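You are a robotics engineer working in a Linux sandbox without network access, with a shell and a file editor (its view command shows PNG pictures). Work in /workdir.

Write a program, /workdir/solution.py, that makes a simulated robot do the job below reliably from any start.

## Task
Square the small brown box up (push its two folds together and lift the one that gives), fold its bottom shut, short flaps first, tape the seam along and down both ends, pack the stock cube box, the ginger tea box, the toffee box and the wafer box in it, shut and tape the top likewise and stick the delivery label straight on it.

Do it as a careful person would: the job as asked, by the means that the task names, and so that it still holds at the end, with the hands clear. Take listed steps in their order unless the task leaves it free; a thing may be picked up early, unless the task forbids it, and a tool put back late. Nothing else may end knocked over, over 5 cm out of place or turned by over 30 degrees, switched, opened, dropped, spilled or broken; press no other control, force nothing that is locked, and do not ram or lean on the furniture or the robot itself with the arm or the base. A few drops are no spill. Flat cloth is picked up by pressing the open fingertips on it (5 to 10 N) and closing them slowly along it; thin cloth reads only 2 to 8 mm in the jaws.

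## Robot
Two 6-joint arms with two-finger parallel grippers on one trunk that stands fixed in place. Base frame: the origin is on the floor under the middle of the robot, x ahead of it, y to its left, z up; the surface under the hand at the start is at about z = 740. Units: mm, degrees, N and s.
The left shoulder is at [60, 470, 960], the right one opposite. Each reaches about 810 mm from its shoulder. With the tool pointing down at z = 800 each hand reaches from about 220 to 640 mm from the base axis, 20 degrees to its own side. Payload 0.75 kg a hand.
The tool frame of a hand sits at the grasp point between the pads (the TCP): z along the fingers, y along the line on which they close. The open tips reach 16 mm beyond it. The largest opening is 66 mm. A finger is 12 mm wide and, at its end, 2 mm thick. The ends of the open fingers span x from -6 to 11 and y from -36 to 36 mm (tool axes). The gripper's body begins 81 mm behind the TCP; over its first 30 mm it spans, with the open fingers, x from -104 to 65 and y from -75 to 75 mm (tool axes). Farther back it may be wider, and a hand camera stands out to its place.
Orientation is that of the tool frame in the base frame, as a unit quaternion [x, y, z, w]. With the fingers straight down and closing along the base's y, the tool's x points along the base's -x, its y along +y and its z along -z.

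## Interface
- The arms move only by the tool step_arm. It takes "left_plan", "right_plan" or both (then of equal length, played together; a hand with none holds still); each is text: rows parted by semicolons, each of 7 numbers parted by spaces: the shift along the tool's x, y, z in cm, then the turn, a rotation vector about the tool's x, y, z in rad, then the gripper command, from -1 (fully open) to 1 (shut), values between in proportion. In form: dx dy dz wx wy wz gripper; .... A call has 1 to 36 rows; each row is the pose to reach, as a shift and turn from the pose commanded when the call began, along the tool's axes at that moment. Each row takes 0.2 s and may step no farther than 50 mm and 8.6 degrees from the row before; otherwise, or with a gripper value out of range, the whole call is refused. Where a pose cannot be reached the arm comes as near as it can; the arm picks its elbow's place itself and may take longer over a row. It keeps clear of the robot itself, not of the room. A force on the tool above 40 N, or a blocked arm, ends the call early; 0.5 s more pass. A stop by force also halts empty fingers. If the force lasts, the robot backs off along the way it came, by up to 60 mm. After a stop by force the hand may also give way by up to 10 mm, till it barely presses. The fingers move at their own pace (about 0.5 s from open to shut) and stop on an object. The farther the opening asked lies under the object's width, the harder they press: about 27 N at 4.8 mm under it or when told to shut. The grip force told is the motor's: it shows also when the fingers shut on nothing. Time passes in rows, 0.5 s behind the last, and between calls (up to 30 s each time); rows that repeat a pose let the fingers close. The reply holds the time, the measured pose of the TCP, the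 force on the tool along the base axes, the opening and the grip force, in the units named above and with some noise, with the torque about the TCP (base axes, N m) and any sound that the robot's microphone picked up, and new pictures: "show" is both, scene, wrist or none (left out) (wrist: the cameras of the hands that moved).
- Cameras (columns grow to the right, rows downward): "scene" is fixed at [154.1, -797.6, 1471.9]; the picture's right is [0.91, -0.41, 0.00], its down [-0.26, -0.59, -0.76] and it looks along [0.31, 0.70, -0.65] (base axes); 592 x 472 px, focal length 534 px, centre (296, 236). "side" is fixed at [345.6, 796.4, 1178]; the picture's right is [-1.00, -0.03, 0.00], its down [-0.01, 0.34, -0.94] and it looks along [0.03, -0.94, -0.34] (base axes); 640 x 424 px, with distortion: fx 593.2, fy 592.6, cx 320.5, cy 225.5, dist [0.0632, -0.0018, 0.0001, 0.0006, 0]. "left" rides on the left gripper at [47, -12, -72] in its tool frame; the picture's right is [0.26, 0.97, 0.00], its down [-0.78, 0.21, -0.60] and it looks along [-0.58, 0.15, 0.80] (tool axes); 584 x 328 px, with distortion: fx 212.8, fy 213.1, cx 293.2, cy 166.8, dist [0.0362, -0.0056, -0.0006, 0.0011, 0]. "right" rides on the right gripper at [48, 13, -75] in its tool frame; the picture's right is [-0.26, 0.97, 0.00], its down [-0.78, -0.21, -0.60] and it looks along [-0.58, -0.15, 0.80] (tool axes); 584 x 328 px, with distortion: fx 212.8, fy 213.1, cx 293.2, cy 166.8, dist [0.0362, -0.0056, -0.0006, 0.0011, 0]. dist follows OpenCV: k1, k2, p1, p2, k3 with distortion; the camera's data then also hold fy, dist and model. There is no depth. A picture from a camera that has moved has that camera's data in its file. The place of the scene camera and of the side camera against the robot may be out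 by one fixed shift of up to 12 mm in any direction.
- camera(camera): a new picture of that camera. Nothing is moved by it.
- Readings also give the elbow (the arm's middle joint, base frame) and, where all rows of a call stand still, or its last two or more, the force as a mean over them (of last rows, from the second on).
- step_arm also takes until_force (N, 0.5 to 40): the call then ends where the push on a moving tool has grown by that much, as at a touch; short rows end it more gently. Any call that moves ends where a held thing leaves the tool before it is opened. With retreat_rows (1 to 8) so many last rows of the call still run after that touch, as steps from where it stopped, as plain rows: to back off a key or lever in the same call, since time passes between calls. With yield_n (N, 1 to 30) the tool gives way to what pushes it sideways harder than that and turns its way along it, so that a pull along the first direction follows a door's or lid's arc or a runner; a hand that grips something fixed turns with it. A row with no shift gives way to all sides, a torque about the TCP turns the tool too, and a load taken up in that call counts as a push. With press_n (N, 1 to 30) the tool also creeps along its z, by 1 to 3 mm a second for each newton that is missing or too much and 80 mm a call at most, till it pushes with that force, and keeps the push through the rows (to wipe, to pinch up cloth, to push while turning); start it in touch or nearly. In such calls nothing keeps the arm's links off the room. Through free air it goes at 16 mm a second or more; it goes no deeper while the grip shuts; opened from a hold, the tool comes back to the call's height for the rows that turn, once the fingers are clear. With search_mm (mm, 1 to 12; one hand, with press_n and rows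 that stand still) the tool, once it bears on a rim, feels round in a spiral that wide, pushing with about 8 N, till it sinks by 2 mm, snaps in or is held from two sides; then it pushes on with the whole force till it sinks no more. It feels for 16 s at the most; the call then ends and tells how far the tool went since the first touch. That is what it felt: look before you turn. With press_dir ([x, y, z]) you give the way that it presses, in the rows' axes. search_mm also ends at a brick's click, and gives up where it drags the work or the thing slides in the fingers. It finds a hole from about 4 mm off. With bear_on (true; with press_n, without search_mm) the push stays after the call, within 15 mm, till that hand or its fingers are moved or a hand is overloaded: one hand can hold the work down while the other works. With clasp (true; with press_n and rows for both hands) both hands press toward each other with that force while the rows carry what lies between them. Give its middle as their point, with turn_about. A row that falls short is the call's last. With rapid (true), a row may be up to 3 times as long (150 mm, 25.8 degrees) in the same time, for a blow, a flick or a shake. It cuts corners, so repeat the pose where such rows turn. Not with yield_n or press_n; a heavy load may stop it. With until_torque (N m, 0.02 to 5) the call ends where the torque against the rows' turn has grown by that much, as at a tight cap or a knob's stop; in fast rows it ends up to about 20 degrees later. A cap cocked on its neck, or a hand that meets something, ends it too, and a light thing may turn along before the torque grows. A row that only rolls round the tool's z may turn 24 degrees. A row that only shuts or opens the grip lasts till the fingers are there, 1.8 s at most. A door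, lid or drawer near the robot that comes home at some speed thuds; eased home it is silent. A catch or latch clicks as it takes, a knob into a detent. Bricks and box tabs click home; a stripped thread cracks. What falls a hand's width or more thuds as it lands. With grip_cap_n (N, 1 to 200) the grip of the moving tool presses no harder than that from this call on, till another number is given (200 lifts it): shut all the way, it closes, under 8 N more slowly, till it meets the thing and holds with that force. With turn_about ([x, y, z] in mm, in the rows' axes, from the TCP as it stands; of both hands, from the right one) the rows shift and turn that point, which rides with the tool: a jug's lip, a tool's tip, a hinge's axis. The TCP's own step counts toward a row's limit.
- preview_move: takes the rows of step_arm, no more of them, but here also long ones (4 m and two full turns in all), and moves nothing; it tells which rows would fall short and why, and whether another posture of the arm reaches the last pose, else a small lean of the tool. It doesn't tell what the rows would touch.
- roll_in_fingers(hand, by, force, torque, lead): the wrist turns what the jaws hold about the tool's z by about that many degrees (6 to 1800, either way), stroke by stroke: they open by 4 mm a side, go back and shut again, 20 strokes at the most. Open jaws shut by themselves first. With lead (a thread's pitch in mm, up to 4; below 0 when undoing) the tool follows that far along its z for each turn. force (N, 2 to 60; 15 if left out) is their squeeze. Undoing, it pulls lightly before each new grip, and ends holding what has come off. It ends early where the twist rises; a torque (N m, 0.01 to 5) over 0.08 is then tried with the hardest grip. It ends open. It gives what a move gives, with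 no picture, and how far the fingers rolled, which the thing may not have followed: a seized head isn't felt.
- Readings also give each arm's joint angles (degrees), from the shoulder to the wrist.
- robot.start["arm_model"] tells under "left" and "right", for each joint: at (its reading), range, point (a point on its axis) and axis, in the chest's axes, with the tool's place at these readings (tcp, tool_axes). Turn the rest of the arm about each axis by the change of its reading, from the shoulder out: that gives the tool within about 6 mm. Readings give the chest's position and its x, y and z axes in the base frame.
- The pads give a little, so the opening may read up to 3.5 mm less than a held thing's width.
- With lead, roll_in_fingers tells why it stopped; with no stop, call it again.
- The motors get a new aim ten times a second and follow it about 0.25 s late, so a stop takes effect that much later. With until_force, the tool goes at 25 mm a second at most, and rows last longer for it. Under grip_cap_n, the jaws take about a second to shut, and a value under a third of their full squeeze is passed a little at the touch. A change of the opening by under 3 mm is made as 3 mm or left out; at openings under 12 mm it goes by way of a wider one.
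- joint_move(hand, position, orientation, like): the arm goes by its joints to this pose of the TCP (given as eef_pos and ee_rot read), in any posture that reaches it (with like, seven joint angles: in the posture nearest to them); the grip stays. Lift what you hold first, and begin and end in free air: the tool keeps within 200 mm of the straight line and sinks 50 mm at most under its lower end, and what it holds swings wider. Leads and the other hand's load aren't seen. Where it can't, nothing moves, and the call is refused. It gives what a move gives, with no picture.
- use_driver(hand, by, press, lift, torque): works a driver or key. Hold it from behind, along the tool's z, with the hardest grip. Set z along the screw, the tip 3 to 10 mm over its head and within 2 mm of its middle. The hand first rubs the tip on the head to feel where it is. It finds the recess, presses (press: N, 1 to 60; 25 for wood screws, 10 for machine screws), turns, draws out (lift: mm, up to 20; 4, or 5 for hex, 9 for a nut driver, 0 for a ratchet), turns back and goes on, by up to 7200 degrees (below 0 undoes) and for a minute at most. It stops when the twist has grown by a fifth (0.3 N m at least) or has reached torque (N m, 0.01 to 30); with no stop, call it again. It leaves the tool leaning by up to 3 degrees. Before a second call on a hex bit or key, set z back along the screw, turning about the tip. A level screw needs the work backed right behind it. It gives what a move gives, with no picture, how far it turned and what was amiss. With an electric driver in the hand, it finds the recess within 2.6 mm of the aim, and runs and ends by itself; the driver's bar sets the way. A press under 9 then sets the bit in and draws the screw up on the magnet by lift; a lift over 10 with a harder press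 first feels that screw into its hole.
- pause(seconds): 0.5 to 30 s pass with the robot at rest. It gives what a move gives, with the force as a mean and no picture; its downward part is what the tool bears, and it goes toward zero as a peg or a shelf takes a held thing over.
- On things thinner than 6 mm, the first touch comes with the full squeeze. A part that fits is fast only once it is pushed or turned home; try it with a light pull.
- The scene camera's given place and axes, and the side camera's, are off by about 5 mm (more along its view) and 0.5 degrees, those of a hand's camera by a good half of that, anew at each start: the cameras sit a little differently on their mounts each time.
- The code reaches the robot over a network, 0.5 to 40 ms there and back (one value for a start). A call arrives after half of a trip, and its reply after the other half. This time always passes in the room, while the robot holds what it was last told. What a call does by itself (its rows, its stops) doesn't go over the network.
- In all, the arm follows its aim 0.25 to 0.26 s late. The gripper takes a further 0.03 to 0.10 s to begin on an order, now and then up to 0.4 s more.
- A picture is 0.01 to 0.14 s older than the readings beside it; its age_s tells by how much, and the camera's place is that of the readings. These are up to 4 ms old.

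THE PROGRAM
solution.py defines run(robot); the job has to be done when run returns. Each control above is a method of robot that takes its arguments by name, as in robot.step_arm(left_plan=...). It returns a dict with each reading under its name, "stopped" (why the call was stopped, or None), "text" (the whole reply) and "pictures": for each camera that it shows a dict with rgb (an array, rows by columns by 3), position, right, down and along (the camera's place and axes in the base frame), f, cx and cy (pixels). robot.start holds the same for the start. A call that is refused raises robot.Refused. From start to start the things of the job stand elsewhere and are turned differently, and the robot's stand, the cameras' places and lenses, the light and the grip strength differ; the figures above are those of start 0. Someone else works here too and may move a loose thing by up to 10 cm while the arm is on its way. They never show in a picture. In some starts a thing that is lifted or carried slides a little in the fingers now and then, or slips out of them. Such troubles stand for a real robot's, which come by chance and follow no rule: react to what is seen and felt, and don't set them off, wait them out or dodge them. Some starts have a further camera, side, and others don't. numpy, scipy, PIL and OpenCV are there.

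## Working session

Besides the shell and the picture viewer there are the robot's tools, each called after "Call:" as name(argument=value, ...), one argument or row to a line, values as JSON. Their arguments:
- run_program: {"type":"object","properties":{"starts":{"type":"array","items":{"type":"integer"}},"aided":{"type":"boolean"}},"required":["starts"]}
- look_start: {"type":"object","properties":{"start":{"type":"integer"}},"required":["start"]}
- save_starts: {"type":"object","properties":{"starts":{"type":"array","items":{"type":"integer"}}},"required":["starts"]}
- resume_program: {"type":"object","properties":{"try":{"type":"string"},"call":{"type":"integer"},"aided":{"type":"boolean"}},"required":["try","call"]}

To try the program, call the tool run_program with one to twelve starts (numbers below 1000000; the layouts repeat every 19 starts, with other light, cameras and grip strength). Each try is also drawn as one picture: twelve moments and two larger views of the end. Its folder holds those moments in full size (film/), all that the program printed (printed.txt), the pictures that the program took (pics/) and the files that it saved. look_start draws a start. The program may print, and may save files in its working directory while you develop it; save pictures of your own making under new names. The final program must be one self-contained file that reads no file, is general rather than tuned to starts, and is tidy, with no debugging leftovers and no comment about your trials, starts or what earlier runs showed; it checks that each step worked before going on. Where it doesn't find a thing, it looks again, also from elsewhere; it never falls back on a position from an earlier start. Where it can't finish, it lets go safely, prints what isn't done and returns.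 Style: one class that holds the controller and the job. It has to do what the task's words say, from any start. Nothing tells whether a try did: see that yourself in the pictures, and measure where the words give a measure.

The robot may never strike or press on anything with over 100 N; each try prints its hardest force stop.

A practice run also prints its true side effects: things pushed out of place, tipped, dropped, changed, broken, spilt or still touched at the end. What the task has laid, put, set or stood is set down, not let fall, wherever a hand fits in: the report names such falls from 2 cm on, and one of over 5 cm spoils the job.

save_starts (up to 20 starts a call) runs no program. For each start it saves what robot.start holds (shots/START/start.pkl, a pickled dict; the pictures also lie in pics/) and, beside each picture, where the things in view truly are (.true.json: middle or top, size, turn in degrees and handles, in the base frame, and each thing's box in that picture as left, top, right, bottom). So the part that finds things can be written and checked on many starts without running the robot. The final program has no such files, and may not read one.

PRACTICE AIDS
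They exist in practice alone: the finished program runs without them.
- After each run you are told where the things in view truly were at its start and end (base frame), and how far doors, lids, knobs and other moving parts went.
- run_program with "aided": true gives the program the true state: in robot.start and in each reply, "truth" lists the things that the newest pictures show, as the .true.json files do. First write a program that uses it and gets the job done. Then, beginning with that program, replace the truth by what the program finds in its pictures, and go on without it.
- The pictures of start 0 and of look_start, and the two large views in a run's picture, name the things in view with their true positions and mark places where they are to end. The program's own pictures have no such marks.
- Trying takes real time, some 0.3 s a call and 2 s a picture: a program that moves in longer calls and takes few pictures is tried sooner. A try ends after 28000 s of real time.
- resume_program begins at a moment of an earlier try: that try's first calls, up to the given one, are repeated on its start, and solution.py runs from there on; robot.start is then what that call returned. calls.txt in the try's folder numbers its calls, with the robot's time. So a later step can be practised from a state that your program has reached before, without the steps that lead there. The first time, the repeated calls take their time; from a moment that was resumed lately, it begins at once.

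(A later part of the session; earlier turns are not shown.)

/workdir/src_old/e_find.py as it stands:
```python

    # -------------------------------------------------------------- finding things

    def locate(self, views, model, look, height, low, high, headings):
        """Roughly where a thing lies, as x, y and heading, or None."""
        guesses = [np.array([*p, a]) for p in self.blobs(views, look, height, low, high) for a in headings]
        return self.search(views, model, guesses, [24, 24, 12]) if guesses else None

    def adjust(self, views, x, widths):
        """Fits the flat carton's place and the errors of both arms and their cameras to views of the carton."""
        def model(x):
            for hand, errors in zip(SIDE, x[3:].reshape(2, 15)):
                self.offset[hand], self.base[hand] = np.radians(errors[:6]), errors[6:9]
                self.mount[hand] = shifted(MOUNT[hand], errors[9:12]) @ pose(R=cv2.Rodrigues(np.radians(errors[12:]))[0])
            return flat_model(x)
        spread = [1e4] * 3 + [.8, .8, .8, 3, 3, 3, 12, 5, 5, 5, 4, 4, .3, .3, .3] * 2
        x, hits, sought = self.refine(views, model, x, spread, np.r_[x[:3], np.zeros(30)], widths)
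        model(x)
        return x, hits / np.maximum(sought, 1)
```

```bash
cd /workdir && cat src/b_see.py src/b_things.py src/d_look.py
```

```text
# ------------------------------------------------------------------ pictures

# Colours as log(R / G) and log(B / G). Dark and white are greys, told apart by their brightness.
COLOURS = ['table', 'grey', 'card', 'tape', 'yellow', 'green', 'red', 'blue', 'dark', 'white', 'hidden']
SWATCHES = np.array([(0, -.15, .08), (1, 0, -.04), (1, .02, -.12), (2, .18, -.32), (2, .26, -.45), (3, .38, -.8),
                     (3, .38, -.6), (4, .17, -1), (4, .1, -.62), (5, -.45, -.6), (5, -.25, -.32), (6, .9, -.2),
                     (6, .45, -.1), (7, -.38, .38)], np.float32)


def chroma(rgb, blur=.8):
    logs = np.log(cv2.GaussianBlur(rgb, (0, 0), blur) + 12)
    return logs[..., ::2] - logs[..., 1:2]


def colour_cast(rgb):
    """A camera's cast, told by the card in one of its pictures."""
    away = chroma(rgb).reshape(-1, 2) - SWATCHES[3, 1:]
    return .7 * np.median(np.vstack([away[np.linalg.norm(away, axis=1) < .14], np.zeros((300, 2), np.float32)]), 0)


def classify(rgb, cast):
    """The colour of each pixel, as its place in COLOURS."""
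    hues = chroma(rgb) - cast
    distances = ((hues[:, :, None] - SWATCHES[:, 1:]) ** 2).sum(-1)
    colours = SWATCHES[distances.argmin(-1), 0].astype(np.uint8)
    light = cv2.GaussianBlur(rgb[..., 1], (0, 0), .8)
    table = np.median(np.append(light[(colours == 0) & (light > 70)], [130] * 500))
    colours[(colours < 2) & (light < .5 * table)] = COLOURS.index('dark')
    colours[(colours < 2) & (np.abs(hues - SWATCHES[1, 1:]).sum(-1) < .18) & (light > min(1.3 * table, 220))] = COLOURS.index('white')
    return colours


def evidence(view, look):
    """For each pixel 1, 0 or -1: it has a colour named in look before the slash, after it, or another."""
    if look not in view:
        own, doubtful = (np.isin(view['colours'], [COLOURS.index(name) for name in names.split()])
                         for names in (look + ' hidden').split('/'))
        own = cv2.morphologyEx(own.astype(np.uint8), cv2.MORPH_CLOSE, np.ones((11 if look.startswith('white') else 5,) * 2))
        if look != CARD:
            cv2.fillPoly(own, cv2.findContours(own, cv2.RETR_EXTERNAL, cv2.CHAIN_APPROX_SIMPLE)[0], 1)
        view[look] = np.where(own, 1, doubtful - 1).astype(np.float32)
    return view[look]


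def project(view, camera, points):
    seen = (points - camera[:3, 3]) @ camera[:3, :3]
    return seen[:, :2] / np.maximum(seen[:, 2:], 15) * view['focus'] + view['centre']


def rays(view, pixels):
    """Directions of pixels in the camera's frame."""
    return unit(np.concatenate([(pixels - view['centre']) / view['focus'], np.ones_like(pixels[..., :1])], -1))


def outline(view, pixels, groups):
    """The mask that convex shapes cover, and the corners round each. A group lists a shape's rows of pixels."""
    mask = np.zeros(view['colours'].shape, np.uint8)
    hulls = [group[cv2.convexHull(pixels[group].astype(np.float32), returnPoints=False)[:, 0]] for group in groups]
    for hull in hulls:
        cv2.fillConvexPoly(mask, np.rint(pixels[hull] * 8).astype(np.int32), 1, shift=3)
    return mask, hulls


def edges(view, look, pixels, groups, width):
    """Seeks the picture's edges across a model's outline.

    Gives A and b such that A @ pixels.ravel() - b are the distances to them, and the number of places sought.
    """
    mask, hulls = outline(view, pixels, groups)
    first, second = np.concatenate(hulls), np.concatenate([np.roll(hull, -1) for hull in hulls])
    counts = (np.linalg.norm(pixels[second] - pixels[first], axis=1) / 5).astype(int)
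    share = np.concatenate([(np.arange(n) + .75) / (n + .5) for n in counts])[:, None]
    first, second = np.repeat(first, counts), np.repeat(second, counts)
    points = pixels[first] * (1 - share) + pixels[second] * share
    normals = unit(pixels[second] - pixels[first]) @ [[0, -1], [1, 0]]

    def across(image, steps, order=0):
        return map_coordinates(image, (points[:, None] + steps[..., None] * normals[:, None]).T[::-1], order=order).T

    steps = np.arange(-width - 4., width + 5)
    profile = across(evidence(view, look), steps)
    sought = ~across(mask, np.array([2., 4.])).any(1) & (np.abs(profile[:, width + 2:width + 7]).min(1) > 0)
    step = np.lib.stride_tricks.sliding_window_view(profile, 8, 1) @ [1, 1, 1, 1, -1, -1, -1, -1]
    worth = np.where(step >= 6, np.cumsum(profile, 1)[:, 3:-4] - .5 * np.abs(steps[3:-4]), -999)
    found = steps[3:-4][worth.argmax(1)] + .5
    shades = np.stack([across(layer, found[:, None] + np.arange(-4., 5), 1) for layer in view['layers']], -1)
    slope = np.maximum((np.diff(shades, axis=1) * (shades[:, -2:-1] - shades[:, 1:2])).sum(-1), 1e-3) ** 3
    found += slope @ np.arange(-3.5, 4) / slope.sum(1)
    good = ~across(mask, np.array([2., 4.])).any(1) & (step.max(1, initial=0) >= 6)
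    A = np.zeros((len(points), *pixels.shape))
    A[np.arange(len(A)), first], A[np.arange(len(A)), second] = normals * (1 - share), normals * share
    return A[good].reshape(-1, pixels.size), ((points * normals).sum(1) + found)[good], (sought | good).sum()


def grown(mask, pixels):
    return cv2.dilate(mask.astype(np.uint8), cv2.getStructuringElement(cv2.MORPH_ELLIPSE, (2 * pixels + 1,) * 2)) > 0

# ------------------------------------------------------------------ the things
# A thing is known by a vector x that begins with its place on the table and its heading.
# Its model is a dict from looks (see evidence) to convex shapes, each given by its corners.

CARD = 'card tape/yellow green red blue'
GOODS = {'stock cube box': ('yellow', (75, 48, 30)), 'ginger tea box': ('green', (80, 52, 40)),
         'toffee box': ('red', (78, 50, 32)), 'wafer box': ('blue', (80, 54, 38))}
FACES = ([0, 1, 2], [0, 2, 1], [1, 2, 0])
GUN_HEIGHT, FEEDER_HEIGHT = 769, 815.3
ROLLER = np.array([141, -49, 0.])
GUN_BALLS = np.array([(35, 11, 0, 58), (95, -25, 0, 36), (135, -42, 0, 32), (-70, -18, -5, 24), (-105, -18, -5, 24),
                      (-138, -18, -5, 24)], float)


def flat_model(x):
    """The flat carton about its middle: x from its left fold to its right one, y toward its top flaps."""
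    sheets = [(-184, 7, -35, 12, 124), (-33, 12.5, 183, 12.5, 128), (-184, 1, 34, 1, 128), (36, 1, 184, 4, 124)]
    shapes = [apply(lying(x), [(u, s * half, z) for u, z in ((left, low), (right, high)) for s in (1, -1)])
              for left, low, right, high, half in sheets]
    return {CARD: shapes + [corners(block(lying(x), [-183, -123, 4], [183, 123, 7]))]}


def flat_solids(x):
    return [block(lying(x), [-185, -128, 0], [185, 128, 13])]


def goods_solids(name, x):
    """One of the goods; x[3] tells on which face it lies."""
    half = np.array(GOODS[name][1])[FACES[round(x[3])]] / 2
    return [(lying(x, TABLE + half[2]), half)]


def goods_look(name):
    others = [colour for colour, _ in GOODS.values() if colour != GOODS[name][0]]
    return GOODS[name][0] + '/white ' + ' '.join(others)


def gun_model(G):
    """The tape gun: x from its handle to its roller, z along the axis of the roll."""
    def disc(radius, low, high):
        return apply(G, [(36 + radius * cos(a), 9.5 + radius * sin(a), z) for a in range(0, 360, 15) for z in (low, high)])
    handle = [(x, -18 + s * y, t * z) for x in (-152.5, -23) for y, z in ((11, 11), (7, 16))
              for s in (1, -1) for t in (1, -1)]
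    return {'tape red/card white': [disc(54.3, -24, 24)], 'red/white': [disc(37, 25, 26), apply(G, handle)]}


def gun_solids(x):
    G = lying(x, GUN_HEIGHT)
    roll = [block(G @ pose([36, 10, 0], rot(UP, a)), [-50, -27, -29], [50, 27, 29]) for a in (0, 60, 120)]
    return roll + [block(G, [-154, -30, -29], [-20, -6, 16]), block(G, [80, -62, -29], [154, 10, 27])]


def label_solid(L):
    return block(L, [-57, -38, 0], [57, 38, 0])


def feeder_solids(x):
    return [block(lying(x, FEEDER_HEIGHT), [-33, -60, -75], [85, 60, -1]), label_solid(lying(x, FEEDER_HEIGHT))]


def leaflet_solids(x, depth=150):
    return [block(lying(x) @ pose(R=rot(EY, 25)), [0, -212, 0], [depth, 212, 300])]


def thing(solids, look, height, distance, slant, model=None, extras=()):
    """How to see a thing: at what height to aim, from how far, how slanted, and the spread of its further numbers."""
    return dict(solids=solids, look=look, height=height, distance=distance, slant=slant, spread=[40, 40, 20, *extras],
                model=model or (lambda x: {look: [corners(solid) for solid in solids(x)]}))


THINGS = {
    'flat': thing(flat_solids, CARD, 750, (330, 450), (0, 35), flat_model),
    'tube': thing(partial(box_solids, 'tube'), CARD, 820, (340, 480), (25, 55), extras=[20, 2, 2, 2, 2]),
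    'inverted': thing(partial(box_solids, 'inverted'), CARD, 870, (380, 480), (45, 65), extras=[4, 3, 3, 3, 3]),
    'upright': thing(partial(box_solids, 'upright'), CARD, 820, (340, 460), (40, 60), extras=[1, 3, 3, 3, 3]),
    'tape gun': thing(gun_solids, 'tape/', 780, (200, 290), (0, 30), lambda x: gun_model(lying(x, GUN_HEIGHT))),
    'feeder': thing(feeder_solids, 'white/', FEEDER_HEIGHT, (180, 280), (0, 40),
                    lambda x: {'white/': [corners(feeder_solids(x)[1])]}),
    'label': thing(lambda x: [label_solid(lying(x, BOX_HEIGHT['upright'] + TOP + 1))], 'white/', 846, (190, 290), (0, 45)),
    'leaflet': thing(leaflet_solids, 'white/', 800, (400, 500), (20, 60),
                     lambda x: {'white/card tape grey': [corners(leaflet_solids(x, 0)[0])]}),
    **{name: thing(partial(goods_solids, name), goods_look(name), 765, (190, 290), (0, 30), extras=[.01])
       for name in GOODS}}
STANCES = ('flat', 'tube', 'inverted', 'upright')

    # -------------------------------------------------------------- looking

    def viewpoints(self, hand, target, distance, slant, ignore=(), headings=(0, 360), below=-17, count=300):
        """Postures from which the hand's camera has a free sight of a point, so many degrees below its axis."""
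        found, chance, solids = [], self.random.uniform, self.obstacles(ignore)
        theirs, sizes = self.balls(OTHER[hand], self.wanted[OTHER[hand]])
        for _ in range(count):
            along = lean(rot(UP, chance(*headings)) @ EX, chance(*slant))
            eye = target - chance(*distance) * along
            camera = pose(eye, rot(along, chance(0, 360)) @ axes(along, x=EX) @ rot(EX, below))
            postures = [q for q in self.postures(hand, camera @ inv(self.mount[hand])) if self.ease(q[None]) > 10]
            sight = np.linspace(eye, target - 70 * along, 12)
            if postures and (np.linalg.norm(sight[:, None] - theirs, axis=2) - sizes).min() > 30 \
                    and all(block_distance(sight, solid).min() > 15 for solid in solids):
                found += postures
        found = np.reshape(found, (-1, 6))
        return found[(self.clearance(hand, found, opening=OPEN) > 35) & (found[:, 2] < 2.5)] if len(found) else found

    def picture(self, hand):
        """A view from a hand's camera: straightened, sorted by colour, with the arms marked as hiding it."""
        shot = self.call('camera', camera=hand)['pictures'][hand]
        view = dict(hand=hand, joints=self.joints(hand), focus=np.array([shot['f'], shot.get('fy', shot['f'])]),
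                    centre=np.array([shot['cx'], shot['cy']]) - .5)
        lens = np.vstack([np.column_stack([np.diag(view['focus']), view['centre']]), UP])
        rgb = cv2.undistort(shot['rgb'], lens, np.array(shot.get('dist', [0] * 5), float)).astype(np.float32)
        colours = view['colours'] = classify(rgb, self.cast.setdefault(hand, colour_cast(rgb)))
        fingers = np.vstack([(FINGER + [0, self.reading[hand + '_width'] / 2, 0]) * [1, s, 1] for s in (1, -1)])
        fingers = outline(view, project(view, self.mount[hand], fingers), np.arange(len(fingers)).reshape(2, -1))[0]
        other, (height, width) = OTHER[hand], colours.shape
        centres, radii = self.balls(other, self.joints(other), held=np.zeros((0, 4)))
        centres = apply(inv(self.camera(view)), centres[0])
        sight = rays(view, np.stack(np.meshgrid(np.arange(1.5, width, 4), np.arange(1.5, height, 4)), -1))
        beside = np.sqrt(np.abs((centres ** 2).sum(1) - np.maximum(sight @ centres.T, 0) ** 2)) - radii
        beside = cv2.resize(beside.min(-1), (width, height))
        plain = grown(~grown(~np.isin(colours, [COLOURS.index('grey'), COLOURS.index('dark')]) & (fingers == 0), 2), 3)
        vivid = np.isin(colours, [COLOURS.index(name) for name in ('yellow', 'green', 'red', 'blue')])
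        hidden = ~vivid & ((fingers > 0) | (beside < -2)) | plain & (grown(fingers, 20) | (beside < 30))
        colours[hidden | grown(rgb.max(-1) == 0, 2)] = COLOURS.index('hidden')
        return dict(view, rgb=rgb, layers=[*cv2.split(chroma(rgb, .4)), rgb[..., 1] / 500])

    def camera(self, view):
        return self.tool(view['hand'], view['joints']) @ self.mount[view['hand']]

    def drawn(self, views, model):
        """The pixels of a model's corners in each view, and for each look the rows of its shapes."""
        shapes = [shape for look in model for shape in model[look]]
        rows = iter(np.split(np.arange(sum(map(len, shapes))), np.cumsum([len(shape) for shape in shapes])))
        pixels = np.array([project(view, self.camera(view), np.vstack(shapes)) for view in views])
        return pixels, {look: [next(rows) for _ in model[look]] for look in model}

    def cover(self, views, model):
        """The sum of the evidence that a model covers."""
        pixels, groups = self.drawn(views, model)
        total = 0
        for (view, seen), look in itertools.product(zip(views, pixels), groups):
            mask = outline(view, seen, groups[look])[0]
            total += cv2.mean(evidence(view, look), mask)[0] * cv2.countNonZero(mask)
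        return total

    def search(self, views, model, guesses, steps):
        """The parameters, climbed to from the best of some guesses, with which a model covers most evidence.

        Those from the fifth on are the angles of flaps, which may hardly show: they change only for a clear gain.
        """
        def worth(x):
            return self.cover(views, model(x)) - np.minimum(40 * np.abs(x - guesses[0])[4:], 350).sum()
        results = []
        for score, x in sorted(((worth(x), x) for x in guesses), key=lambda r: -r[0])[:3]:
            for scale in (1, .5, .25, .12):
                before = None
                while before != score:
                    before = score
                    for step in np.vstack([np.diag(steps), -np.diag(steps)]) * scale:
                        trial = worth(x + step) if step.any() else score
                        if trial > score + 2:
                            score, x = trial, x + step
            results.append((score, np.array(x, float)))
        return max(results, key=lambda r: r[0])[1]

    def refine(self, views, model, x, spread, prior=None, widths=(10, 6, 3, 2)):
        """Fits a model's outline to the edges in the views.

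        Gives its numbers, for each view how many edge points it hit and sought, and how unsure each number is.
        """
        prior = x if prior is None else prior
        for width in widths:
            pixels, groups = self.drawn(views, model(x))
            slopes = np.stack([self.drawn(views, model(x + d))[0] - pixels for d in .01 * np.eye(len(x))], -1) / .01
            found = [(k, *edges(view, look, pixels[k], groups[look], width))
                     for k, view in enumerate(views) for look in groups]
            misses = np.concatenate([A @ pixels[k].ravel() - b for k, A, b, _ in found])
            J = np.vstack([A @ slopes[k].reshape(-1, len(x)) for k, A, _, _ in found])
            step, stiff = np.zeros(len(x)), (max(width / 3, 1) / np.array(spread, float)) ** 2
            for scale in (1, .5, .3, .25, .25):
                weighted = J.T / (1 + ((misses + J @ step) / (scale * width)) ** 2)
                step = -np.linalg.solve(weighted @ J + np.diag(stiff), weighted @ misses + stiff * (x - prior))
            x = x + step
        owners = np.concatenate([[k] * len(b) for k, _, b, _ in found]).astype(int)
        hits = np.bincount(owners, np.abs(misses + J @ step) < 1.5, len(views))
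        sought = np.bincount([k for k, *_ in found], [sought for *_, sought in found])
        return x, hits, sought, np.sqrt(np.diag(np.linalg.inv(weighted @ J + np.diag(stiff))))

    def blobs(self, views, look, height, low, high):
        """Where patches of a look lie at some height, within these bounds of x and y."""
        found = []
        for view in views:
            camera = self.camera(view)
            _, _, stats, middles = cv2.connectedComponentsWithStats(cv2.erode((evidence(view, look) > 0).astype(np.uint8), None))
            for sight in rays(view, middles[1:][stats[1:, 4] > 40]) @ camera[:3, :3].T:
                point = (camera[:3, 3] + sight * (height - camera[2, 3]) / min(sight[2], -.01))[:2]
                if (point > low).all() and (point < high).all():
                    found.append(point)
        return found
```

```bash
cd /workdir && cat src/e_find.py src/f_carry.py
```

```text
    # -------------------------------------------------------------- finding things

    def note(self, name, x):
        """Keeps what is known of a thing; the box is one thing in whichever stance."""
        self.known[name] = np.array(x, float)
        if name in STANCES:
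            self.stance = name
        if name != 'label':
            self.solids['box' if name in STANCES else name] = THINGS[name]['solids'](self.known[name])

    def fit(self, views, name, guesses):
        """A thing's numbers as some views show them, and whether its outline matches them well."""
        model, spread = THINGS[name]['model'], np.array(THINGS[name]['spread'])
        steps = np.r_[20, 20, 10, [0, 24, 24, 24, 24] if name in BOX_HEIGHT else np.where(spread[3:] > 10, 24, 0)]
        x = self.search(views, model, guesses, steps)
        x, hits, sought, doubt = self.refine(views, model, x, spread)
        return x, hits.sum() > max(.5 * sought.sum(), 12) and doubt[:3].max() < 2

    def spot(self, views, name, low, high, headings, extras=()):
        """Guesses at a thing's numbers, from the patches of its colour between two corners of the table."""
        patches = self.blobs(views, THINGS[name]['look'], THINGS[name]['height'], low, high)
        return [np.r_[p, a, extras] for p in patches for a in headings]

    def see(self, hand, name, here=False, tries=4):
        """Finds a thing anew with a hand's camera: from where that is, if here, and else or then from elsewhere."""
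        kind, before, views = THINGS[name], self.known[name], []
        x = before
        for attempt in range(tries):
            if attempt or not here:
                if attempt > 1 and OTHER[hand] not in self.busy:
                    self.park(OTHER[hand])
                fan = 22 + 15 * attempt if name in BOX_HEIGHT else 180
                places = self.viewpoints(hand, np.r_[x[:2], kind['height']], np.add(kind['distance'], [0, 60 * attempt]),
                                         np.add(kind['slant'], [0, 5 * attempt]),
                                         ('box' if name in (*STANCES, 'label') else name,),
                                         heading(x[:2] - SHOULDER[hand][:2]) + np.array([-fan, fan]))
                places = [q for q in places if all(apart(self.tool(hand, q), self.tool(hand, view['joints']))[1] > 35
                                                   for view in views)]
                if not places:
                    continue
                self.opening[hand] = OPEN
                self.travel(hand, min(places, key=lambda q: np.abs(q - self.wanted[hand]).sum()))
            views = views[-1:] + [self.picture(hand)]
            turns = (0, 45, 90, 135) if name in GOODS else before[2] + np.array([-25, 0, 25])
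            guesses = [before] + [guess for face in (range(3) if name in GOODS and attempt else [None])
                                  for guess in self.spot(views, name, before[:2] - 130 - 60 * attempt, before[:2] + 130 + 60 * attempt,
                                                         turns, before[3:] if face is None else face)]
            x, sure = self.fit(views, name, guesses)
            if sure:
                self.note(name, x)
                return x
        raise Trouble('the %s is not to be seen' % ('box' if name in STANCES else name))

    def confirm(self, hand, name):
        """Checks from where a hand is that a thing has not been moved meanwhile."""
        kind, before = THINGS[name], self.known[name]
        x, hits, sought, _ = self.refine([self.picture(hand)], kind['model'], before, np.minimum(kind['spread'], 4),
                                         widths=(16, 8, 4, 3))
        if hits[0] < .3 * sought[0] - 3 or np.linalg.norm(x[:2] - before[:2]) > 9:
            raise Trouble('the %s is no longer where it was' % ('box' if name in STANCES else name))

    def adjust(self, views, x, widths):
        """Fits the flat carton's place and the errors of both arms and their cameras to views of the carton."""
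        def model(x):
            for hand, errors in zip(SIDE, x[3:].reshape(2, 15)):
                self.offset[hand], self.base[hand] = np.radians(errors[:6]), errors[6:9]
                self.mount[hand] = shifted(MOUNT[hand], errors[9:12]) @ pose(R=cv2.Rodrigues(np.radians(errors[12:]))[0])
            return flat_model(x)
        spread = [1e4] * 3 + [.8, .8, .8, 3, 3, 3, 12, 5, 5, 5, 4, 4, .3, .3, .3] * 2
        x, hits, sought, _ = self.refine(views, model, x, spread, np.r_[x[:3], np.zeros(30)], widths)
        model(x)
        return x, hits / np.maximum(sought, 1)

    def overview(self, shift):
        """Pictures of the whole table from both hands, high above it."""
        def above(hand, pitch):
            R = rot(EY, -pitch) @ rot(UP, -15 * SIDE[hand]) @ DOWN
            return pose([310 + 2 * pitch, 230 * SIDE[hand] - 100 + shift, 1110], R)
        views = []
        for hand in sorted(SIDE, key=lambda h: -self.arm_gap(h, self.postures(h, above(h, -5))[0])[0]):
            self.reach(hand, [above(hand, -5), above(hand, 15)])
        for pitch in (-5, 15):
            self.move({hand: [above(hand, pitch)] * 2 for hand in SIDE})
            views += [self.picture(hand) for hand in SIDE]
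        return views

    def tour(self, hand, target, count=7):
        """Pictures of a point from postures that differ as much as they can."""
        places, chosen, views = self.viewpoints(hand, target, (200, 430), (0, 55), ('unseen',), count=1200), [self.wanted[hand]], []
        for _ in range(min(count, len(places))):
            chosen.append(places[np.linalg.norm((places[:, None] - chosen) * [2, 2, 2, 1, 1.5, .7], axis=2).min(1).argmax()])
        chosen = chosen[1:]
        while chosen:
            self.travel(hand, chosen.pop(np.argmin([np.abs(q - self.wanted[hand]).sum() for q in chosen])))
            views.append(self.picture(hand))
        return views

    def survey(self):
        """Calibrates both arms on the flat carton's outline, and finds everything on the table."""
        self.solids['unseen'] = [block(pose(), [175, -800, 700], [900, 600, 830]), block(pose(), [640, -800, 700], [900, 600, 1050])]
        views = self.overview(self.random.uniform(-60, 60) if self.cast else 0)
        guesses = self.spot(views, 'flat', (120, -600), (680, 100), range(-135, -40, 30))
        if not guesses:
            raise Trouble('the flat box is not to be seen')
        x = np.r_[self.search(views, flat_model, guesses, [24, 24, 12]), np.zeros(30)]
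        x, _ = self.adjust(views, x, (40, 30, 20, 10, 5, 3))
        for hand in SIDE:
            self.park(OTHER[hand])
            views += self.tour(hand, apply(lying(x), [-60 * SIDE[hand], 0, 0]))
        x, shares = self.adjust(views, x, (30, 20, 10, 5, 3, 2, 2))
        if np.sort(shares)[2] < .45:
            raise Trouble('the pictures of the flat box do not agree')
        self.note('flat', x[:3])
        areas = {'tape gun': ((200, -850), (780, -200), (-30, 0, 30, 60)), 'feeder': ((380, -150), (780, 450), (-30, 0, 30)),
                 'leaflet': ((550, -750), (1100, 250), (-30, 0, 30)),
                 **{name: ((170, -220), (740, 480), (0, 45, 90, 135), 0) for name in GOODS}}
        for name, area in areas.items():
            guesses, model = self.spot(views[:4], name, *area), THINGS[name]['model']
            if not guesses and name != 'leaflet':
                raise Trouble('the %s is not to be seen' % name)
            if name == 'feeder':
                model = lambda x: {**THINGS['feeder']['model'](x), 'dark/white grey': [corners(feeder_solids(x)[0])]}
            if guesses:
                rough = self.search(views[:4], model, guesses, np.r_[24, 24, 12, np.zeros(len(guesses[0]) - 3)])
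                self.note(name, self.fit(views, name, [rough])[0])
        del self.solids['unseen']

    # -------------------------------------------------------------- carrying things

    def take(self, hand, name, script, options, width, opening, force):
        """Closes a hand on a thing from above, the best way that a script gives. Gives the option for that way."""
        def plan():
            option, _ = self.best(options, lambda *o: self.rate(hand, script(*o), (name, 'table'), opening)[0])
            self.reach(hand, script(*option), (name, 'table'))
            return option, script(*option)
        self.opening[hand] = opening
        option, way = plan()
        for _ in range(3):
            before = self.known[name]
            moved = np.linalg.norm(self.see(hand, name, here=True)[:2] - before[:2])
            option, way = plan()
            if moved < 15:
                break
        self.move({hand: way[1]}, mm=16)
        self.settle(hand)
        self.confirm(hand, name)
        self.move({hand: way[2]}, mm=8)
        if not -5 < self.jaws(hand, 0, rows=6, grip_cap_n=force) - width < 9:
            self.jaws(hand, OPEN, grip_cap_n=200)
            raise Trouble('the fingers missed the %s' % name)
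        self.holding[hand] = (name, way, opening)
        del self.solids[name]
        return option

    def put(self, hand, way, opening, into=None):
        """Sets what a hand holds down at the end of a way, and goes back along it."""
        self.reach(hand, way, ('table',))
        if into:
            self.confirm(hand, into)
        self.move({hand: way[1:-1]}, mm=14)
        self.settle(hand)
        self.move({hand: way[-1]}, mm=6)
        self.unload(hand)
        self.jaws(hand, opening, rows=3, grip_cap_n=200)
        self.move({hand: way[1::-1] if len(way) == 3 else descent(way[-1])[0]}, mm=14)

    def unload(self, hand):
        self.load[hand], self.held[hand] = np.zeros(4), np.zeros((0, 4))
        return self.holding.pop(hand)[0]

    def put_back(self, hand):
        name, way, opening = self.holding[hand]
        self.put(hand, way[:1:-1], opening)
        self.note(name, self.known[name])

    def grip_for(self, hand, name, solid, grips):
        """The best of some grips on one of the goods, and its merit."""
        return self.best(grips, lambda *grip: self.rate(hand, goods_picking(solid, *grip), (name, 'table'), OPEN)[0])

    def lift_goods(self, hand, name, grips):
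        """Picks up one of the goods, and gives the tool's pose in its frame."""
        def script(*grip):
            return goods_picking(self.solids[name][0], *grip)
        half = self.solids[name][0][1]
        pitch, _, side = self.take(hand, name, script, grips, 2 * half[1] - 1, OPEN, 12)
        grip = shifted(goods_grip(half, pitch, 0, side), (self.at(hand) - self.aim(hand))[2, 3] * UP)
        self.load[hand][3] = .8
        self.held[hand] = np.array([[*apply(inv(grip), [x, 0, 0]), half[2]] for x in (-24, 0, 24)])
        self.move({hand: self.holding[hand][1][3:]}, mm=14)
        return grip

    def shift_goods(self, name, free=lambda solid: True):
        """Sets one of the goods on a free spot, if possible where the right hand can take it for packing."""
        def merit(x):
            solid, = goods_solids(name, x)
            if gap(solid, self.obstacles((name,))) < 25 or not free(solid):
                return -999
            handy = self.grip_for('right', name, solid, PACKING_GRIPS)[1]
            return self.rate(hand, descent(solid[0] @ grip), (name, 'table'), OPEN)[0] + np.clip(handy - 20, -12, 0)
        found = {hand: self.grip_for(hand, name, self.solids[name][0], SHIFTING_GRIPS) for hand in SIDE}
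        hand = max(SIDE, key=lambda h: found[h][1] - abs(found[h][0][1]) / 1.5 + 4 * SIDE[h])
        pitch, _, side = found[hand][0]
        grip = goods_grip(self.solids[name][0][1], pitch, 0, side)
        spots = [(abs(y) / 100, np.r_[x, y, turn, self.known[name][3]])
                 for x in range(310, 500, 45) for y in range(-40, 400, 40) for turn in range(-165, 180, 45)]
        if self.best(spots, merit)[1] < WORST:
            raise Trouble('there is no free spot for the %s' % name)
        grip = self.lift_goods(hand, name, SHIFTING_GRIPS)
        (spot,), _ = self.best(spots, merit)
        self.put(hand, descent(goods_solids(name, spot)[0][0] @ grip), OPEN)
        self.note(name, spot)

    def choose_both(self, script, options, openings, ignore=()):
        """The ways that a script gives the two hands for the best of its options."""
        option, _ = self.best(options, lambda *o: min(self.rate(hand, script(hand, *o), ('box', *ignore), opening)[0]
                                                      for hand, opening in zip(SIDE, openings)))
        return {hand: script(hand, *option) for hand in SIDE}

    def together(self, ways, openings, ignore=('box',)):
        """Takes both hands to the beginnings of their ways."""
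        for hand, opening in zip(SIDE, openings):
            self.opening[hand] = opening
            self.reach(hand, ways[hand], ignore)
            self.busy.add(hand)
        self.busy.clear()

    def both(self, ways, first, last, mm):
        self.move({hand: ways[hand][first:last + 1] for hand in SIDE}, mm=mm, deg=6)
```

```bash
cd /workdir && cat src/g_job.py src/z_run.py
```

```text
    # -------------------------------------------------------------- making the box

    def box(self):
        return box_pose(self.stance, self.known[self.stance])

    def crease(self, flap):
        return hinge(flap, 0, self.known[self.stance][3])

    def squaring(self, x, ignore=()):
        """Both hands' ways for squaring a flat carton that lies at x, and their merit."""
        ignore = (*ignore, 'box', 'table')
        stops = [(abs(y) / 15 + abs(slant - 30) / 4, y, slant, side)
                 for y in (0, -30, 30) for slant in (30, 20, 12, 36) for side in (1, -1)]
        lifts = [(abs(y) / 10, y, side) for y in (0, -35, 35) for side in (1, -1)]
        stop, left = self.choose('left', partial(squaring_stop, x), stops, ignore, 0)
        lift, right = self.choose('right', partial(squaring_lift, x), lifts, ignore, OPEN)
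        return {'left': stop, 'right': lift}, min(left, right)

    def standing(self, x, ignore=()):
        options = [(abs(along) / 5 + abs(abs(slant) - 20) / 8, along, slant, side)
                   for along in (0, -25, 25) for slant in (-30, -15, 0, 15, 22, 30, 37) for side in (1, -1)]
        return self.choose('right', partial(standing_up, x, box_pose('inverted', self.bench - CREEP)), options, (*ignore, 'box'), 50)

    def turning(self, B, ignore=()):
        def script(hand, turn, roll):
            return turning_over(hand, B, box_pose('upright', self.filling), turn, None if hand == 'right' else roll)
        options = [(abs(roll - 100) / 8, turn, roll) for turn in (1, -1) for roll in (100, 75, 125, 150)]
        return self.choose_both(script, options, (0, OPEN), ignore)

    def choose_places(self):
        """Chooses where the box is shut and where it is filled, and gives the place for squaring it."""
        def roomy(x):
            return min(gap(footprint(x), fixed), gap(footprint(x - CREEP), fixed), 12) * 2

        def workable(x):
            room = min(gap(flat_solids(flat + share * (x - flat))[0], fixed) for share in (.5, 1))
            if room < min(12, gap(flat_solids(flat)[0], fixed) - 1):
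                return -999
            merit = self.standing(squared(x), GOODS)[1]
            return merit if merit < 0 else min(merit, self.squaring(x, GOODS)[1]) + 6
        fixed, flat = self.obstacles(('box', 'stand', 'shoulders', *GOODS)), self.known['flat']
        shifts = [(np.hypot(dx, dy) / 8, np.array([dx, dy, 0])) for dx in (0, -10, -20) for dy in (0, -10, -20, -30, -40)]
        (self.bench,), _ = self.best([(cost, BENCH + shift) for cost, shift in shifts], roomy)
        self.filling = FILLING
        places = [(8 + (dx + abs(dy)) / 40 + abs(turn) / 15, flat + [dx, dy, turn])
                  for dx in (0, 30, 60, 90) for dy in (0, -30, 30, 60) for turn in (0, np.clip(-90 - flat[2], -20, 20))]
        return self.best([(0, flat)] + places, workable)[0][0]

    def make_room(self):
        """Moves the goods that the box or the left hand would hit, and the carton if it lies badly."""
        def free(solid):
            return gap(solid, areas) > 10 and all((block_distance(c, solid) - r).min() > 8 for c, r in lanes)
        place = self.choose_places()
        astray = np.abs(place - self.known['flat']).max() > 1
        areas = [footprint(self.bench - CREEP, 10), footprint(self.filling, 45)] + (flat_solids(place) if astray else [])
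        ways = [self.squaring(place)[0]['left'], self.turning(box_pose('inverted', self.bench), GOODS)['left']]
        paths = [self.rate('left', way, ('box', 'table', *GOODS), 0)[1] for way in ways]
        lanes = [self.balls('left', path, 0) for path in paths if path is not None]
        for name in sorted(GOODS, key=lambda name: -self.known[name][1]):
            if not free(self.solids[name][0]):
                self.shift_goods(name, free)
        if astray:
            way, _ = self.choose('right', partial(dragging, self.known['flat'], place),
                                 [(0, turn) for turn in range(0, 360, 90)], ('box', 'table'), OPEN)
            self.reach('right', way, ('box', 'table'))
            self.move({'right': way[1:]}, mm=6, deg=2)
            self.note('flat', place)

    def square(self):
        self.see('right', 'flat')
        self.make_room()
        ways, _ = self.squaring(self.see('right', 'flat'))
        stop, lift = ways.values()
        self.together(ways, (0, OPEN), ('box', 'table'))
        self.confirm('right', 'flat')
        self.both(ways, 1, 1, 8)
        self.move({'right': lift[2]}, mm=3)
        self.move({'right': lift[3:7]}, mm=4)
        self.move({'right': lift[7:9]}, mm=8)
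        self.move({'left': stop[2:5], 'right': lift[8:11]}, mm=6)
        self.move({'right': lift[11]}, mm=5)
        self.move({'left': stop[5:]}, mm=15)
        self.move({'right': lift[12:]}, mm=8)
        self.note('tube', squared(self.known['flat']))
        if abs(self.see('right', 'tube')[3]) > 30:
            raise Trouble('the box has sprung back')

    def stand_up(self):
        """Stands the tube on its top flaps, so that its bottom is up."""
        way, _ = self.standing(self.known['tube'])
        self.opening['right'] = OPEN
        self.park('left')
        self.reach('right', way, ('box',))
        self.move({'right': way[1]}, mm=12)
        if not 1 < self.jaws('right', 0) < 6:
            self.jaws('right', OPEN)
            raise Trouble('the fingers missed the flap')
        self.move({'right': way[2:6]}, mm=12, deg=4)
        self.jaws('right', 50)
        self.move({'right': way[6]})
        self.note('inverted', np.r_[self.bench - CREEP, .7 * self.known['tube'][3], np.zeros(4)])
        self.see('right', 'inverted')

    def turn_over(self):
        self.see('right', 'inverted')
        ways = self.turning(self.box())
        self.together(ways, (0, OPEN))
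        self.both(ways, 1, 1, 12)
        self.settle(*SIDE)
        for first, last, mm in ((2, 2, 4), (3, 16, 12), (17, 17, 5), (18, 19, 8)):
            self.both(ways, first, last, mm)
        self.note('upright', np.r_[self.filling, np.zeros(5)])
        self.see('right', 'upright')

    def slide(self, place):
        """Both hands clasp the standing box and slide it to a place, unless it stands there."""
        x = self.known[self.stance]
        if np.linalg.norm(x[:2] - place[:2]) > 20 or abs(x[2] - place[2]) > 7:
            start, end = self.box(), box_pose(self.stance, place)
            z = 24 if self.stance == 'upright' else -35
            steps = ((start, 45), (start, 10), (start, -6), (end, -6), (end, 30))
            ways = self.choose_both(lambda hand, along: [clasping(hand, B, along, z, away) for B, away in steps],
                                    [(0, 0), (3, -30), (6, -55)], (OPEN, OPEN))
            self.together(ways, (OPEN, OPEN))
            self.both(ways, 1, 1, 12)
            self.settle(*SIDE)
            self.both(ways, 2, 2, 4)
            self.both(ways, 3, 4, 7)
            self.note(self.stance, np.r_[place, x[3:]])
            self.see('right', self.stance)

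    def bend_long_flaps(self, script, rest):
        ways, x = {hand: script(hand, self.box()) for hand in SIDE}, self.known['upright'].copy()
        self.together(ways, (OPEN, OPEN))
        self.both(ways, 1, 99, 7)
        x[[4 + LEFT, 4 + RIGHT]] = rest
        self.note('upright', x)
        self.see('right', 'upright')

    # -------------------------------------------------------------- packing

    def pack(self, name):
        def way_in(row, tilt, turn):
            end = packing(self.box(), half, column, row, tilt) @ pose(R=rot(UP, turn)) @ grip
            return [shifted(end, self.box()[:3, :3] @ [-x * column, -y * row, z]) for x, y, z in ((10, 25, 200), (2, 2, 35), (0, 0, 2))]
        if self.see('right', 'upright')[[4 + LEFT, 4 + RIGHT]].mean() > -10:
            self.bend_long_flaps(spreading, -25)
        if self.grip_for('right', name, self.solids[name][0], PACKING_GRIPS)[1] < GOOD:
            self.shift_goods(name)
        grip = self.lift_goods('right', name, PACKING_GRIPS)
        half = goods_solids(name, self.known[name])[0][1]
        column = 1 if GOODS[name][1][2] > 35 else -1
        options = [(abs(tilt - 15) / 2 - row, row, tilt, turn) for row in (1, -1) if (column, row) not in self.packed
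                   for tilt in (12, 15, 18, 21) for turn in (0, 180)]
        opening = min(2 * half[1] + 9, OPEN)
        (row, *rest), _ = self.best(options, lambda *o: self.rate('right', way_in(*o), ('table',), opening)[0])
        self.put('right', way_in(row, *rest), opening, 'upright')
        middle = self.known['upright'][:2]
        if not self.spot([self.picture('right')], name, middle - [110, 75], middle + [110, 75], [0]):
            raise Trouble('the %s is not in the box' % name)
        self.packed.append((column, row))

    # -------------------------------------------------------------- shutting and taping

    def fold(self, flap, along):
        script = partial(folding, self.box(), self.crease(flap), along, flap in (NEAR, FAR))
        options = [(abs(slant) / 2, side, slant) for side in (1, -1) for slant in (0, 8, -8, 16, -16)]
        way, _ = self.choose('right', script, options, ('box',), 0)
        self.opening['right'] = 0
        self.reach('right', way, ('box',))
        self.move({'right': way[1]}, mm=15)
        self.move({'right': way[2:]}, mm=7)
        return way

    def note_flaps(self, angles):
        x = self.known[self.stance].copy()
        x[[4 + flap for flap in angles]] = list(angles.values())
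        self.note(self.stance, x)

    def shut(self):
        """Folds the four upper flaps, the short ones first, and leaves the left hand holding them down."""
        self.park('left')
        for flap in (NEAR, FAR, NEAR, FAR):
            if self.known[self.stance][4 + flap] < 52:
                way = self.fold(flap, 0)
                self.move({'right': [way[-3], shifted(way[-3], 100 * UP)]})
                self.note_flaps({flap: 68})
                self.see('right', self.stance)
        if self.known[self.stance][[4 + NEAR, 4 + FAR]].min() < 45:
            raise Trouble('the short flaps do not stay folded')
        self.slide(self.bench)
        fold, _ = self.choose('left', partial(folding_left, self.box(), self.crease(LEFT)),
                              [(0, 0, 0), (5, -10, 7), (10, -20, 14), (15, -30, 20)], ('box',), OPEN)
        hold = holding_short(self.box())
        self.together({'left': fold, 'right': hold}, (OPEN, OPEN))
        self.move({'right': hold[1]})
        self.move({'right': hold[2]}, mm=6)
        self.move({'left': fold[1]}, mm=15)
        self.move({'left': fold[2:6]}, mm=7)
        self.move({'right': [shifted(hold[2], 30 * UP), back(shifted(hold[2], 30 * UP), 100)]})
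        self.move({'left': fold[6:9]}, mm=7)
        self.move({'left': fold[9:] + [shifted(fold[-1], [-30, 190, 30])]})
        self.note_flaps({NEAR: 85, FAR: 85, LEFT: 43})
        self.see('right', self.stance)
        way = self.fold(RIGHT, -55)
        self.note_flaps({RIGHT: 90})
        self.busy = {'right'}
        options = [((turn - 38) / 1.5, side, turn) for side in (1, -1) for turn in (38, 46, 54)]
        hold, _ = self.choose('left', partial(holding_long, self.box(), self.crease(LEFT)), options, ('box',), OPEN)
        self.reach('left', hold, ('box',))
        self.move({'left': hold[1:]}, mm=7)
        self.move({'right': shifted(way[-1], [0, -60, 100])})
        self.busy = {'left'}
        self.note_flaps(dict.fromkeys(range(4), 90))
        if self.see('right', self.stance)[[4 + LEFT, 4 + RIGHT]].min() < 78:
            raise Trouble('the long flaps are not down')

    def gun_in_hand(self, grip):
        """How far from this grip a picture shows the gun to have slid between the jaws."""
        def slid(s):
            return pose([s[0], 0, s[1]], rot(EY, s[2]))

        def model(s):
            return gun_model(self.at('right') @ slid(s) @ inv(grip))
        views = [self.picture('right')]
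        rough = self.search(views, model, [np.array([0, 0, a]) for a in range(-30, 31, 6)], [4, 4, 3])
        return slid(self.refine(views, model, rough, [4, 4, 4])[0])

    def take_gun(self):
        """Brings the gun to the far end of the box, and keeps the tool's pose in the gun's frame."""
        def course(grip):
            return [taping(self.box(), *step) @ grip for step in TAPING_OUTLINE]
        self.see('right', 'tape gun')
        costs = {slant: 44 - slant - self.rate('right', course(gun_grip(slant)), ('box',))[0] for slant in (19, 15, 11, 7)}
        options = [(cost + abs(aside - 40) / 10, slant, aside) for slant, cost in costs.items() for aside in (0, 20, 40, 60)]
        self.take('right', 'tape gun', lambda *o: gun_picking(self.known['tape gun'], *o), options, 22, 44, 100)
        G = lying(self.known['tape gun'], GUN_HEIGHT)
        grip = inv(G) @ self.aim('right') @ pose((inv(self.aim('right')) @ self.at('right'))[:3, 3] * [1, 0, 1])
        seat = self.gun_in_hand(grip)
        self.load['right'] = np.r_[inv(grip)[:3, 3], 4.5]
        self.held['right'] = np.column_stack([apply(inv(grip), GUN_BALLS[:, :3]), GUN_BALLS[:, 3]])
        self.move({'right': self.holding['right'][1][3:]}, mm=8, deg=3)
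        self.reach('right', course(grip), ('box',))
        self.grip = grip @ seat @ inv(self.gun_in_hand(grip))

    def roll(self, *steps, mm=6, deg=3):
        """Takes the gun through some steps (see taping), and gives the place of its roller in the box's frame."""
        self.move({'right': [taping(self.box(), *step) @ self.grip for step in steps]}, mm=mm, deg=deg)
        return apply(inv(self.box()) @ self.at('right') @ inv(self.grip), ROLLER)

    def tape_far(self):
        self.heard = ''
        self.roll((138, -2, 88), mm=12)
        self.roll((110, -2, 88), mm=5)
        low = 45 - self.roll((110, 45, 88))[2]
        self.roll((112, 62 + low, 94), (100, 59, 100), (54, 59, 102))
        if 'rip' not in self.heard:
            raise Trouble('the tape did not take')
        self.aside, _ = self.choose('left', partial(holding_aside, self.aim('left'), self.box()), [(0, 0), (4, 8), (8, 16)], ('box',))
        self.move({'left': self.aside[1:]}, mm=10)
        self.roll((-90, 59, 102))

    def tape_near(self):
        self.roll((-108, 61, 98), *[(-127, 63, slope) for slope in (84, 70, 56, 42, 28)])
        self.roll((-114, 56, 28), (-114, 18, 28))
        self.roll((-113, 12, 44), (-114, 5, 56))

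    def tape(self):
        """Runs the gun up the far end, along the seam and down the near end, and cuts the tape there."""
        self.take_gun()
        self.tape_far()
        self.tape_near()
        self.move({'right': [shifted(self.aim('right'), self.box()[:3, :3] @ d) for d in ([-36, 0, 0], [-46, 0, 40])]}, mm=10)
        self.move({'left': [self.aside[2], back(self.aside[2], 100)]})
        self.busy.clear()
        self.put_back('right')
        if 'snap' not in self.heard:
            raise Trouble('the tape was not cut')

    def strip(self, end):
        """How far the tape reaches down one end of the box, and what share of the seam beside that end it covers."""
        def covered(points):
            pixels = np.array([project(view, self.camera(view), apply(B, points + y * EY)) for y in (-8, 8, -48, 48)]).T[::-1]
            hue = map_coordinates(cv2.blur(view['layers'][0] - view['layers'][1], (3, 3)), pixels, order=1)
            self.log('hue', end, fmt(100 * (hue[:, :2].min(1) - hue[:, 2:].max(1))))
            return hue[:, :2].min(1) - hue[:, 2:].max(1) > .12
        B = self.box()
        places = self.viewpoints('right', apply(B, [113 * end, 0, 35]), (170, 260), (30, 55), ('box',),
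                                 heading(-end * B[:3, 0]) + np.array([-35, 35]), 22, 1000)
        if not len(places):
            raise Trouble('the tape is not to be seen')
        self.opening['right'] = OPEN
        self.travel('right', min(places, key=lambda q: np.abs(q - self.wanted['right']).sum()))
        view = self.picture('right')
        leg = covered(np.array([(113.5 * end, 0, z) for z in range(42, -40, -5)]))
        return 9 + 5 * leg.sum(), covered(np.array([(x * end, 0, TOP) for x in range(0, 101, 10)])).mean()

    def seal(self):
        self.see('right', self.stance)
        self.slide(self.bench)
        lowest = self.known[self.stance][[4 + LEFT, 4 + RIGHT]].min()
        if lowest < -8:
            self.bend_long_flaps(partial(raising, start=lowest), 5)
        self.shut()
        self.tape()
        self.log('STRIP', *self.strip(1), *self.strip(-1))

    # -------------------------------------------------------------- the label

    def label(self):
        def ways(turn, side, aside):
            grip = label_grip(turn, side)
            return (peeling(lying(self.known['feeder'], FEEDER_HEIGHT), grip),
                    laying(self.box() @ pose([0, aside, TOP]), grip))
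        self.see('right', 'upright')
        self.see('left', 'feeder')
        options = [(abs(turn + 15) / 5 + aside / 10, turn, side, aside)
                   for turn in (0, -15, -25, -35) for side in (1, -1) for aside in (0, 12, 25)]
        option, _ = self.best(options, lambda *o: min(self.rate('left', way, ('feeder', 'box'), 26)[0] for way in ways(*o)))
        peel, lay = ways(*option)
        self.opening['left'] = 26
        self.reach('left', peel, ('feeder',))
        self.settle('left')
        self.move({'left': peel[1]}, mm=6)
        self.jaws('left', 0)
        self.move({'left': peel[2:]}, mm=6)
        self.reach('left', lay, ('box',))
        self.move({'left': lay[1:3]}, mm=6, deg=3)
        self.busy = {'left'}
        place = self.box() @ pose([0, option[2], TOP])
        self.dab(place, [38])
        self.opening['left'] = 14
        self.move({'left': [lay[3], lay[3]]})
        self.move({'left': lay[4]}, mm=4)
        self.move({'left': lay[5]})
        self.busy.clear()
        self.move({'right': shifted(self.aim('right'), 35 * UP)})
        self.dab(place, [14, -14, -42])
        self.move({'right': shifted(self.aim('right'), 60 * UP)})
        self.note('label', [*place[:2, 3], heading(place[:, 0])])
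        self.see('right', 'label')

    def dab(self, place, spots):
        """Presses the label on at some spots along it, and stays on the last."""
        way, _ = self.choose('right', partial(dabbing, place, spots), [(0, 1), (0, -1)], ('box',), 36)
        self.opening['right'] = 36
        self.reach('right', way, ('box',))
        self.move({'right': way[1:]}, mm=6)

    # -------------------------------------------------------------- the whole job

    def let_go(self):
        """Draws both hands back from whatever they touch, and sets down what they hold."""
        self.busy.clear()
        for hand in SIDE:
            if hand in self.holding and self.reading[hand + '_width'] < 10:
                name = self.unload(hand)
                self.note(name, self.known[name])
            ways = [[self.aim(hand), shifted(back(self.at(hand), far), up * UP)] for far, up in ((50, 40), (0, 60), (50, 0))]
            ways = [way for way in ways if self.follow(hand, self.wanted[hand], way[1:], [6]) is not None]
            if ways and self.clearance(hand, self.wanted[hand])[0] < 20:
                self.move({hand: ways[0][1]}, mm=10)
        for hand in list(self.holding):
            self.put_back(hand)
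        for hand in SIDE:
            self.park(hand)

    def steps(self):
        return [('find the things', self.survey), ('square the box', self.square), ('stand it up', self.stand_up),
                ('shut and tape its bottom', self.seal), ('turn it over', self.turn_over),
                *[('pack the ' + name, partial(self.pack, name)) for name in GOODS],
                ('shut and tape the top', self.seal), ('stick the label on', self.label), ('clear the hands', self.let_go)]

    def attempt(self, what, step):
        try:
            step()
            return True
        except (Trouble, self.robot.Refused) as trouble:
            print('Could not %s: %s.' % (what, trouble))
            return False

    def work(self):
        steps = self.steps()
        for k, (what, step) in enumerate(steps):
            for _ in range(3):
                if self.attempt(what, step):
                    break
                self.attempt('let go', self.let_go)
            else:
                print('Not done: %s.' % ', '.join(what for what, _ in steps[k:]))
                return
        print('The box is packed, taped and labelled.')


def run(robot):
    Packer(robot).work()
```

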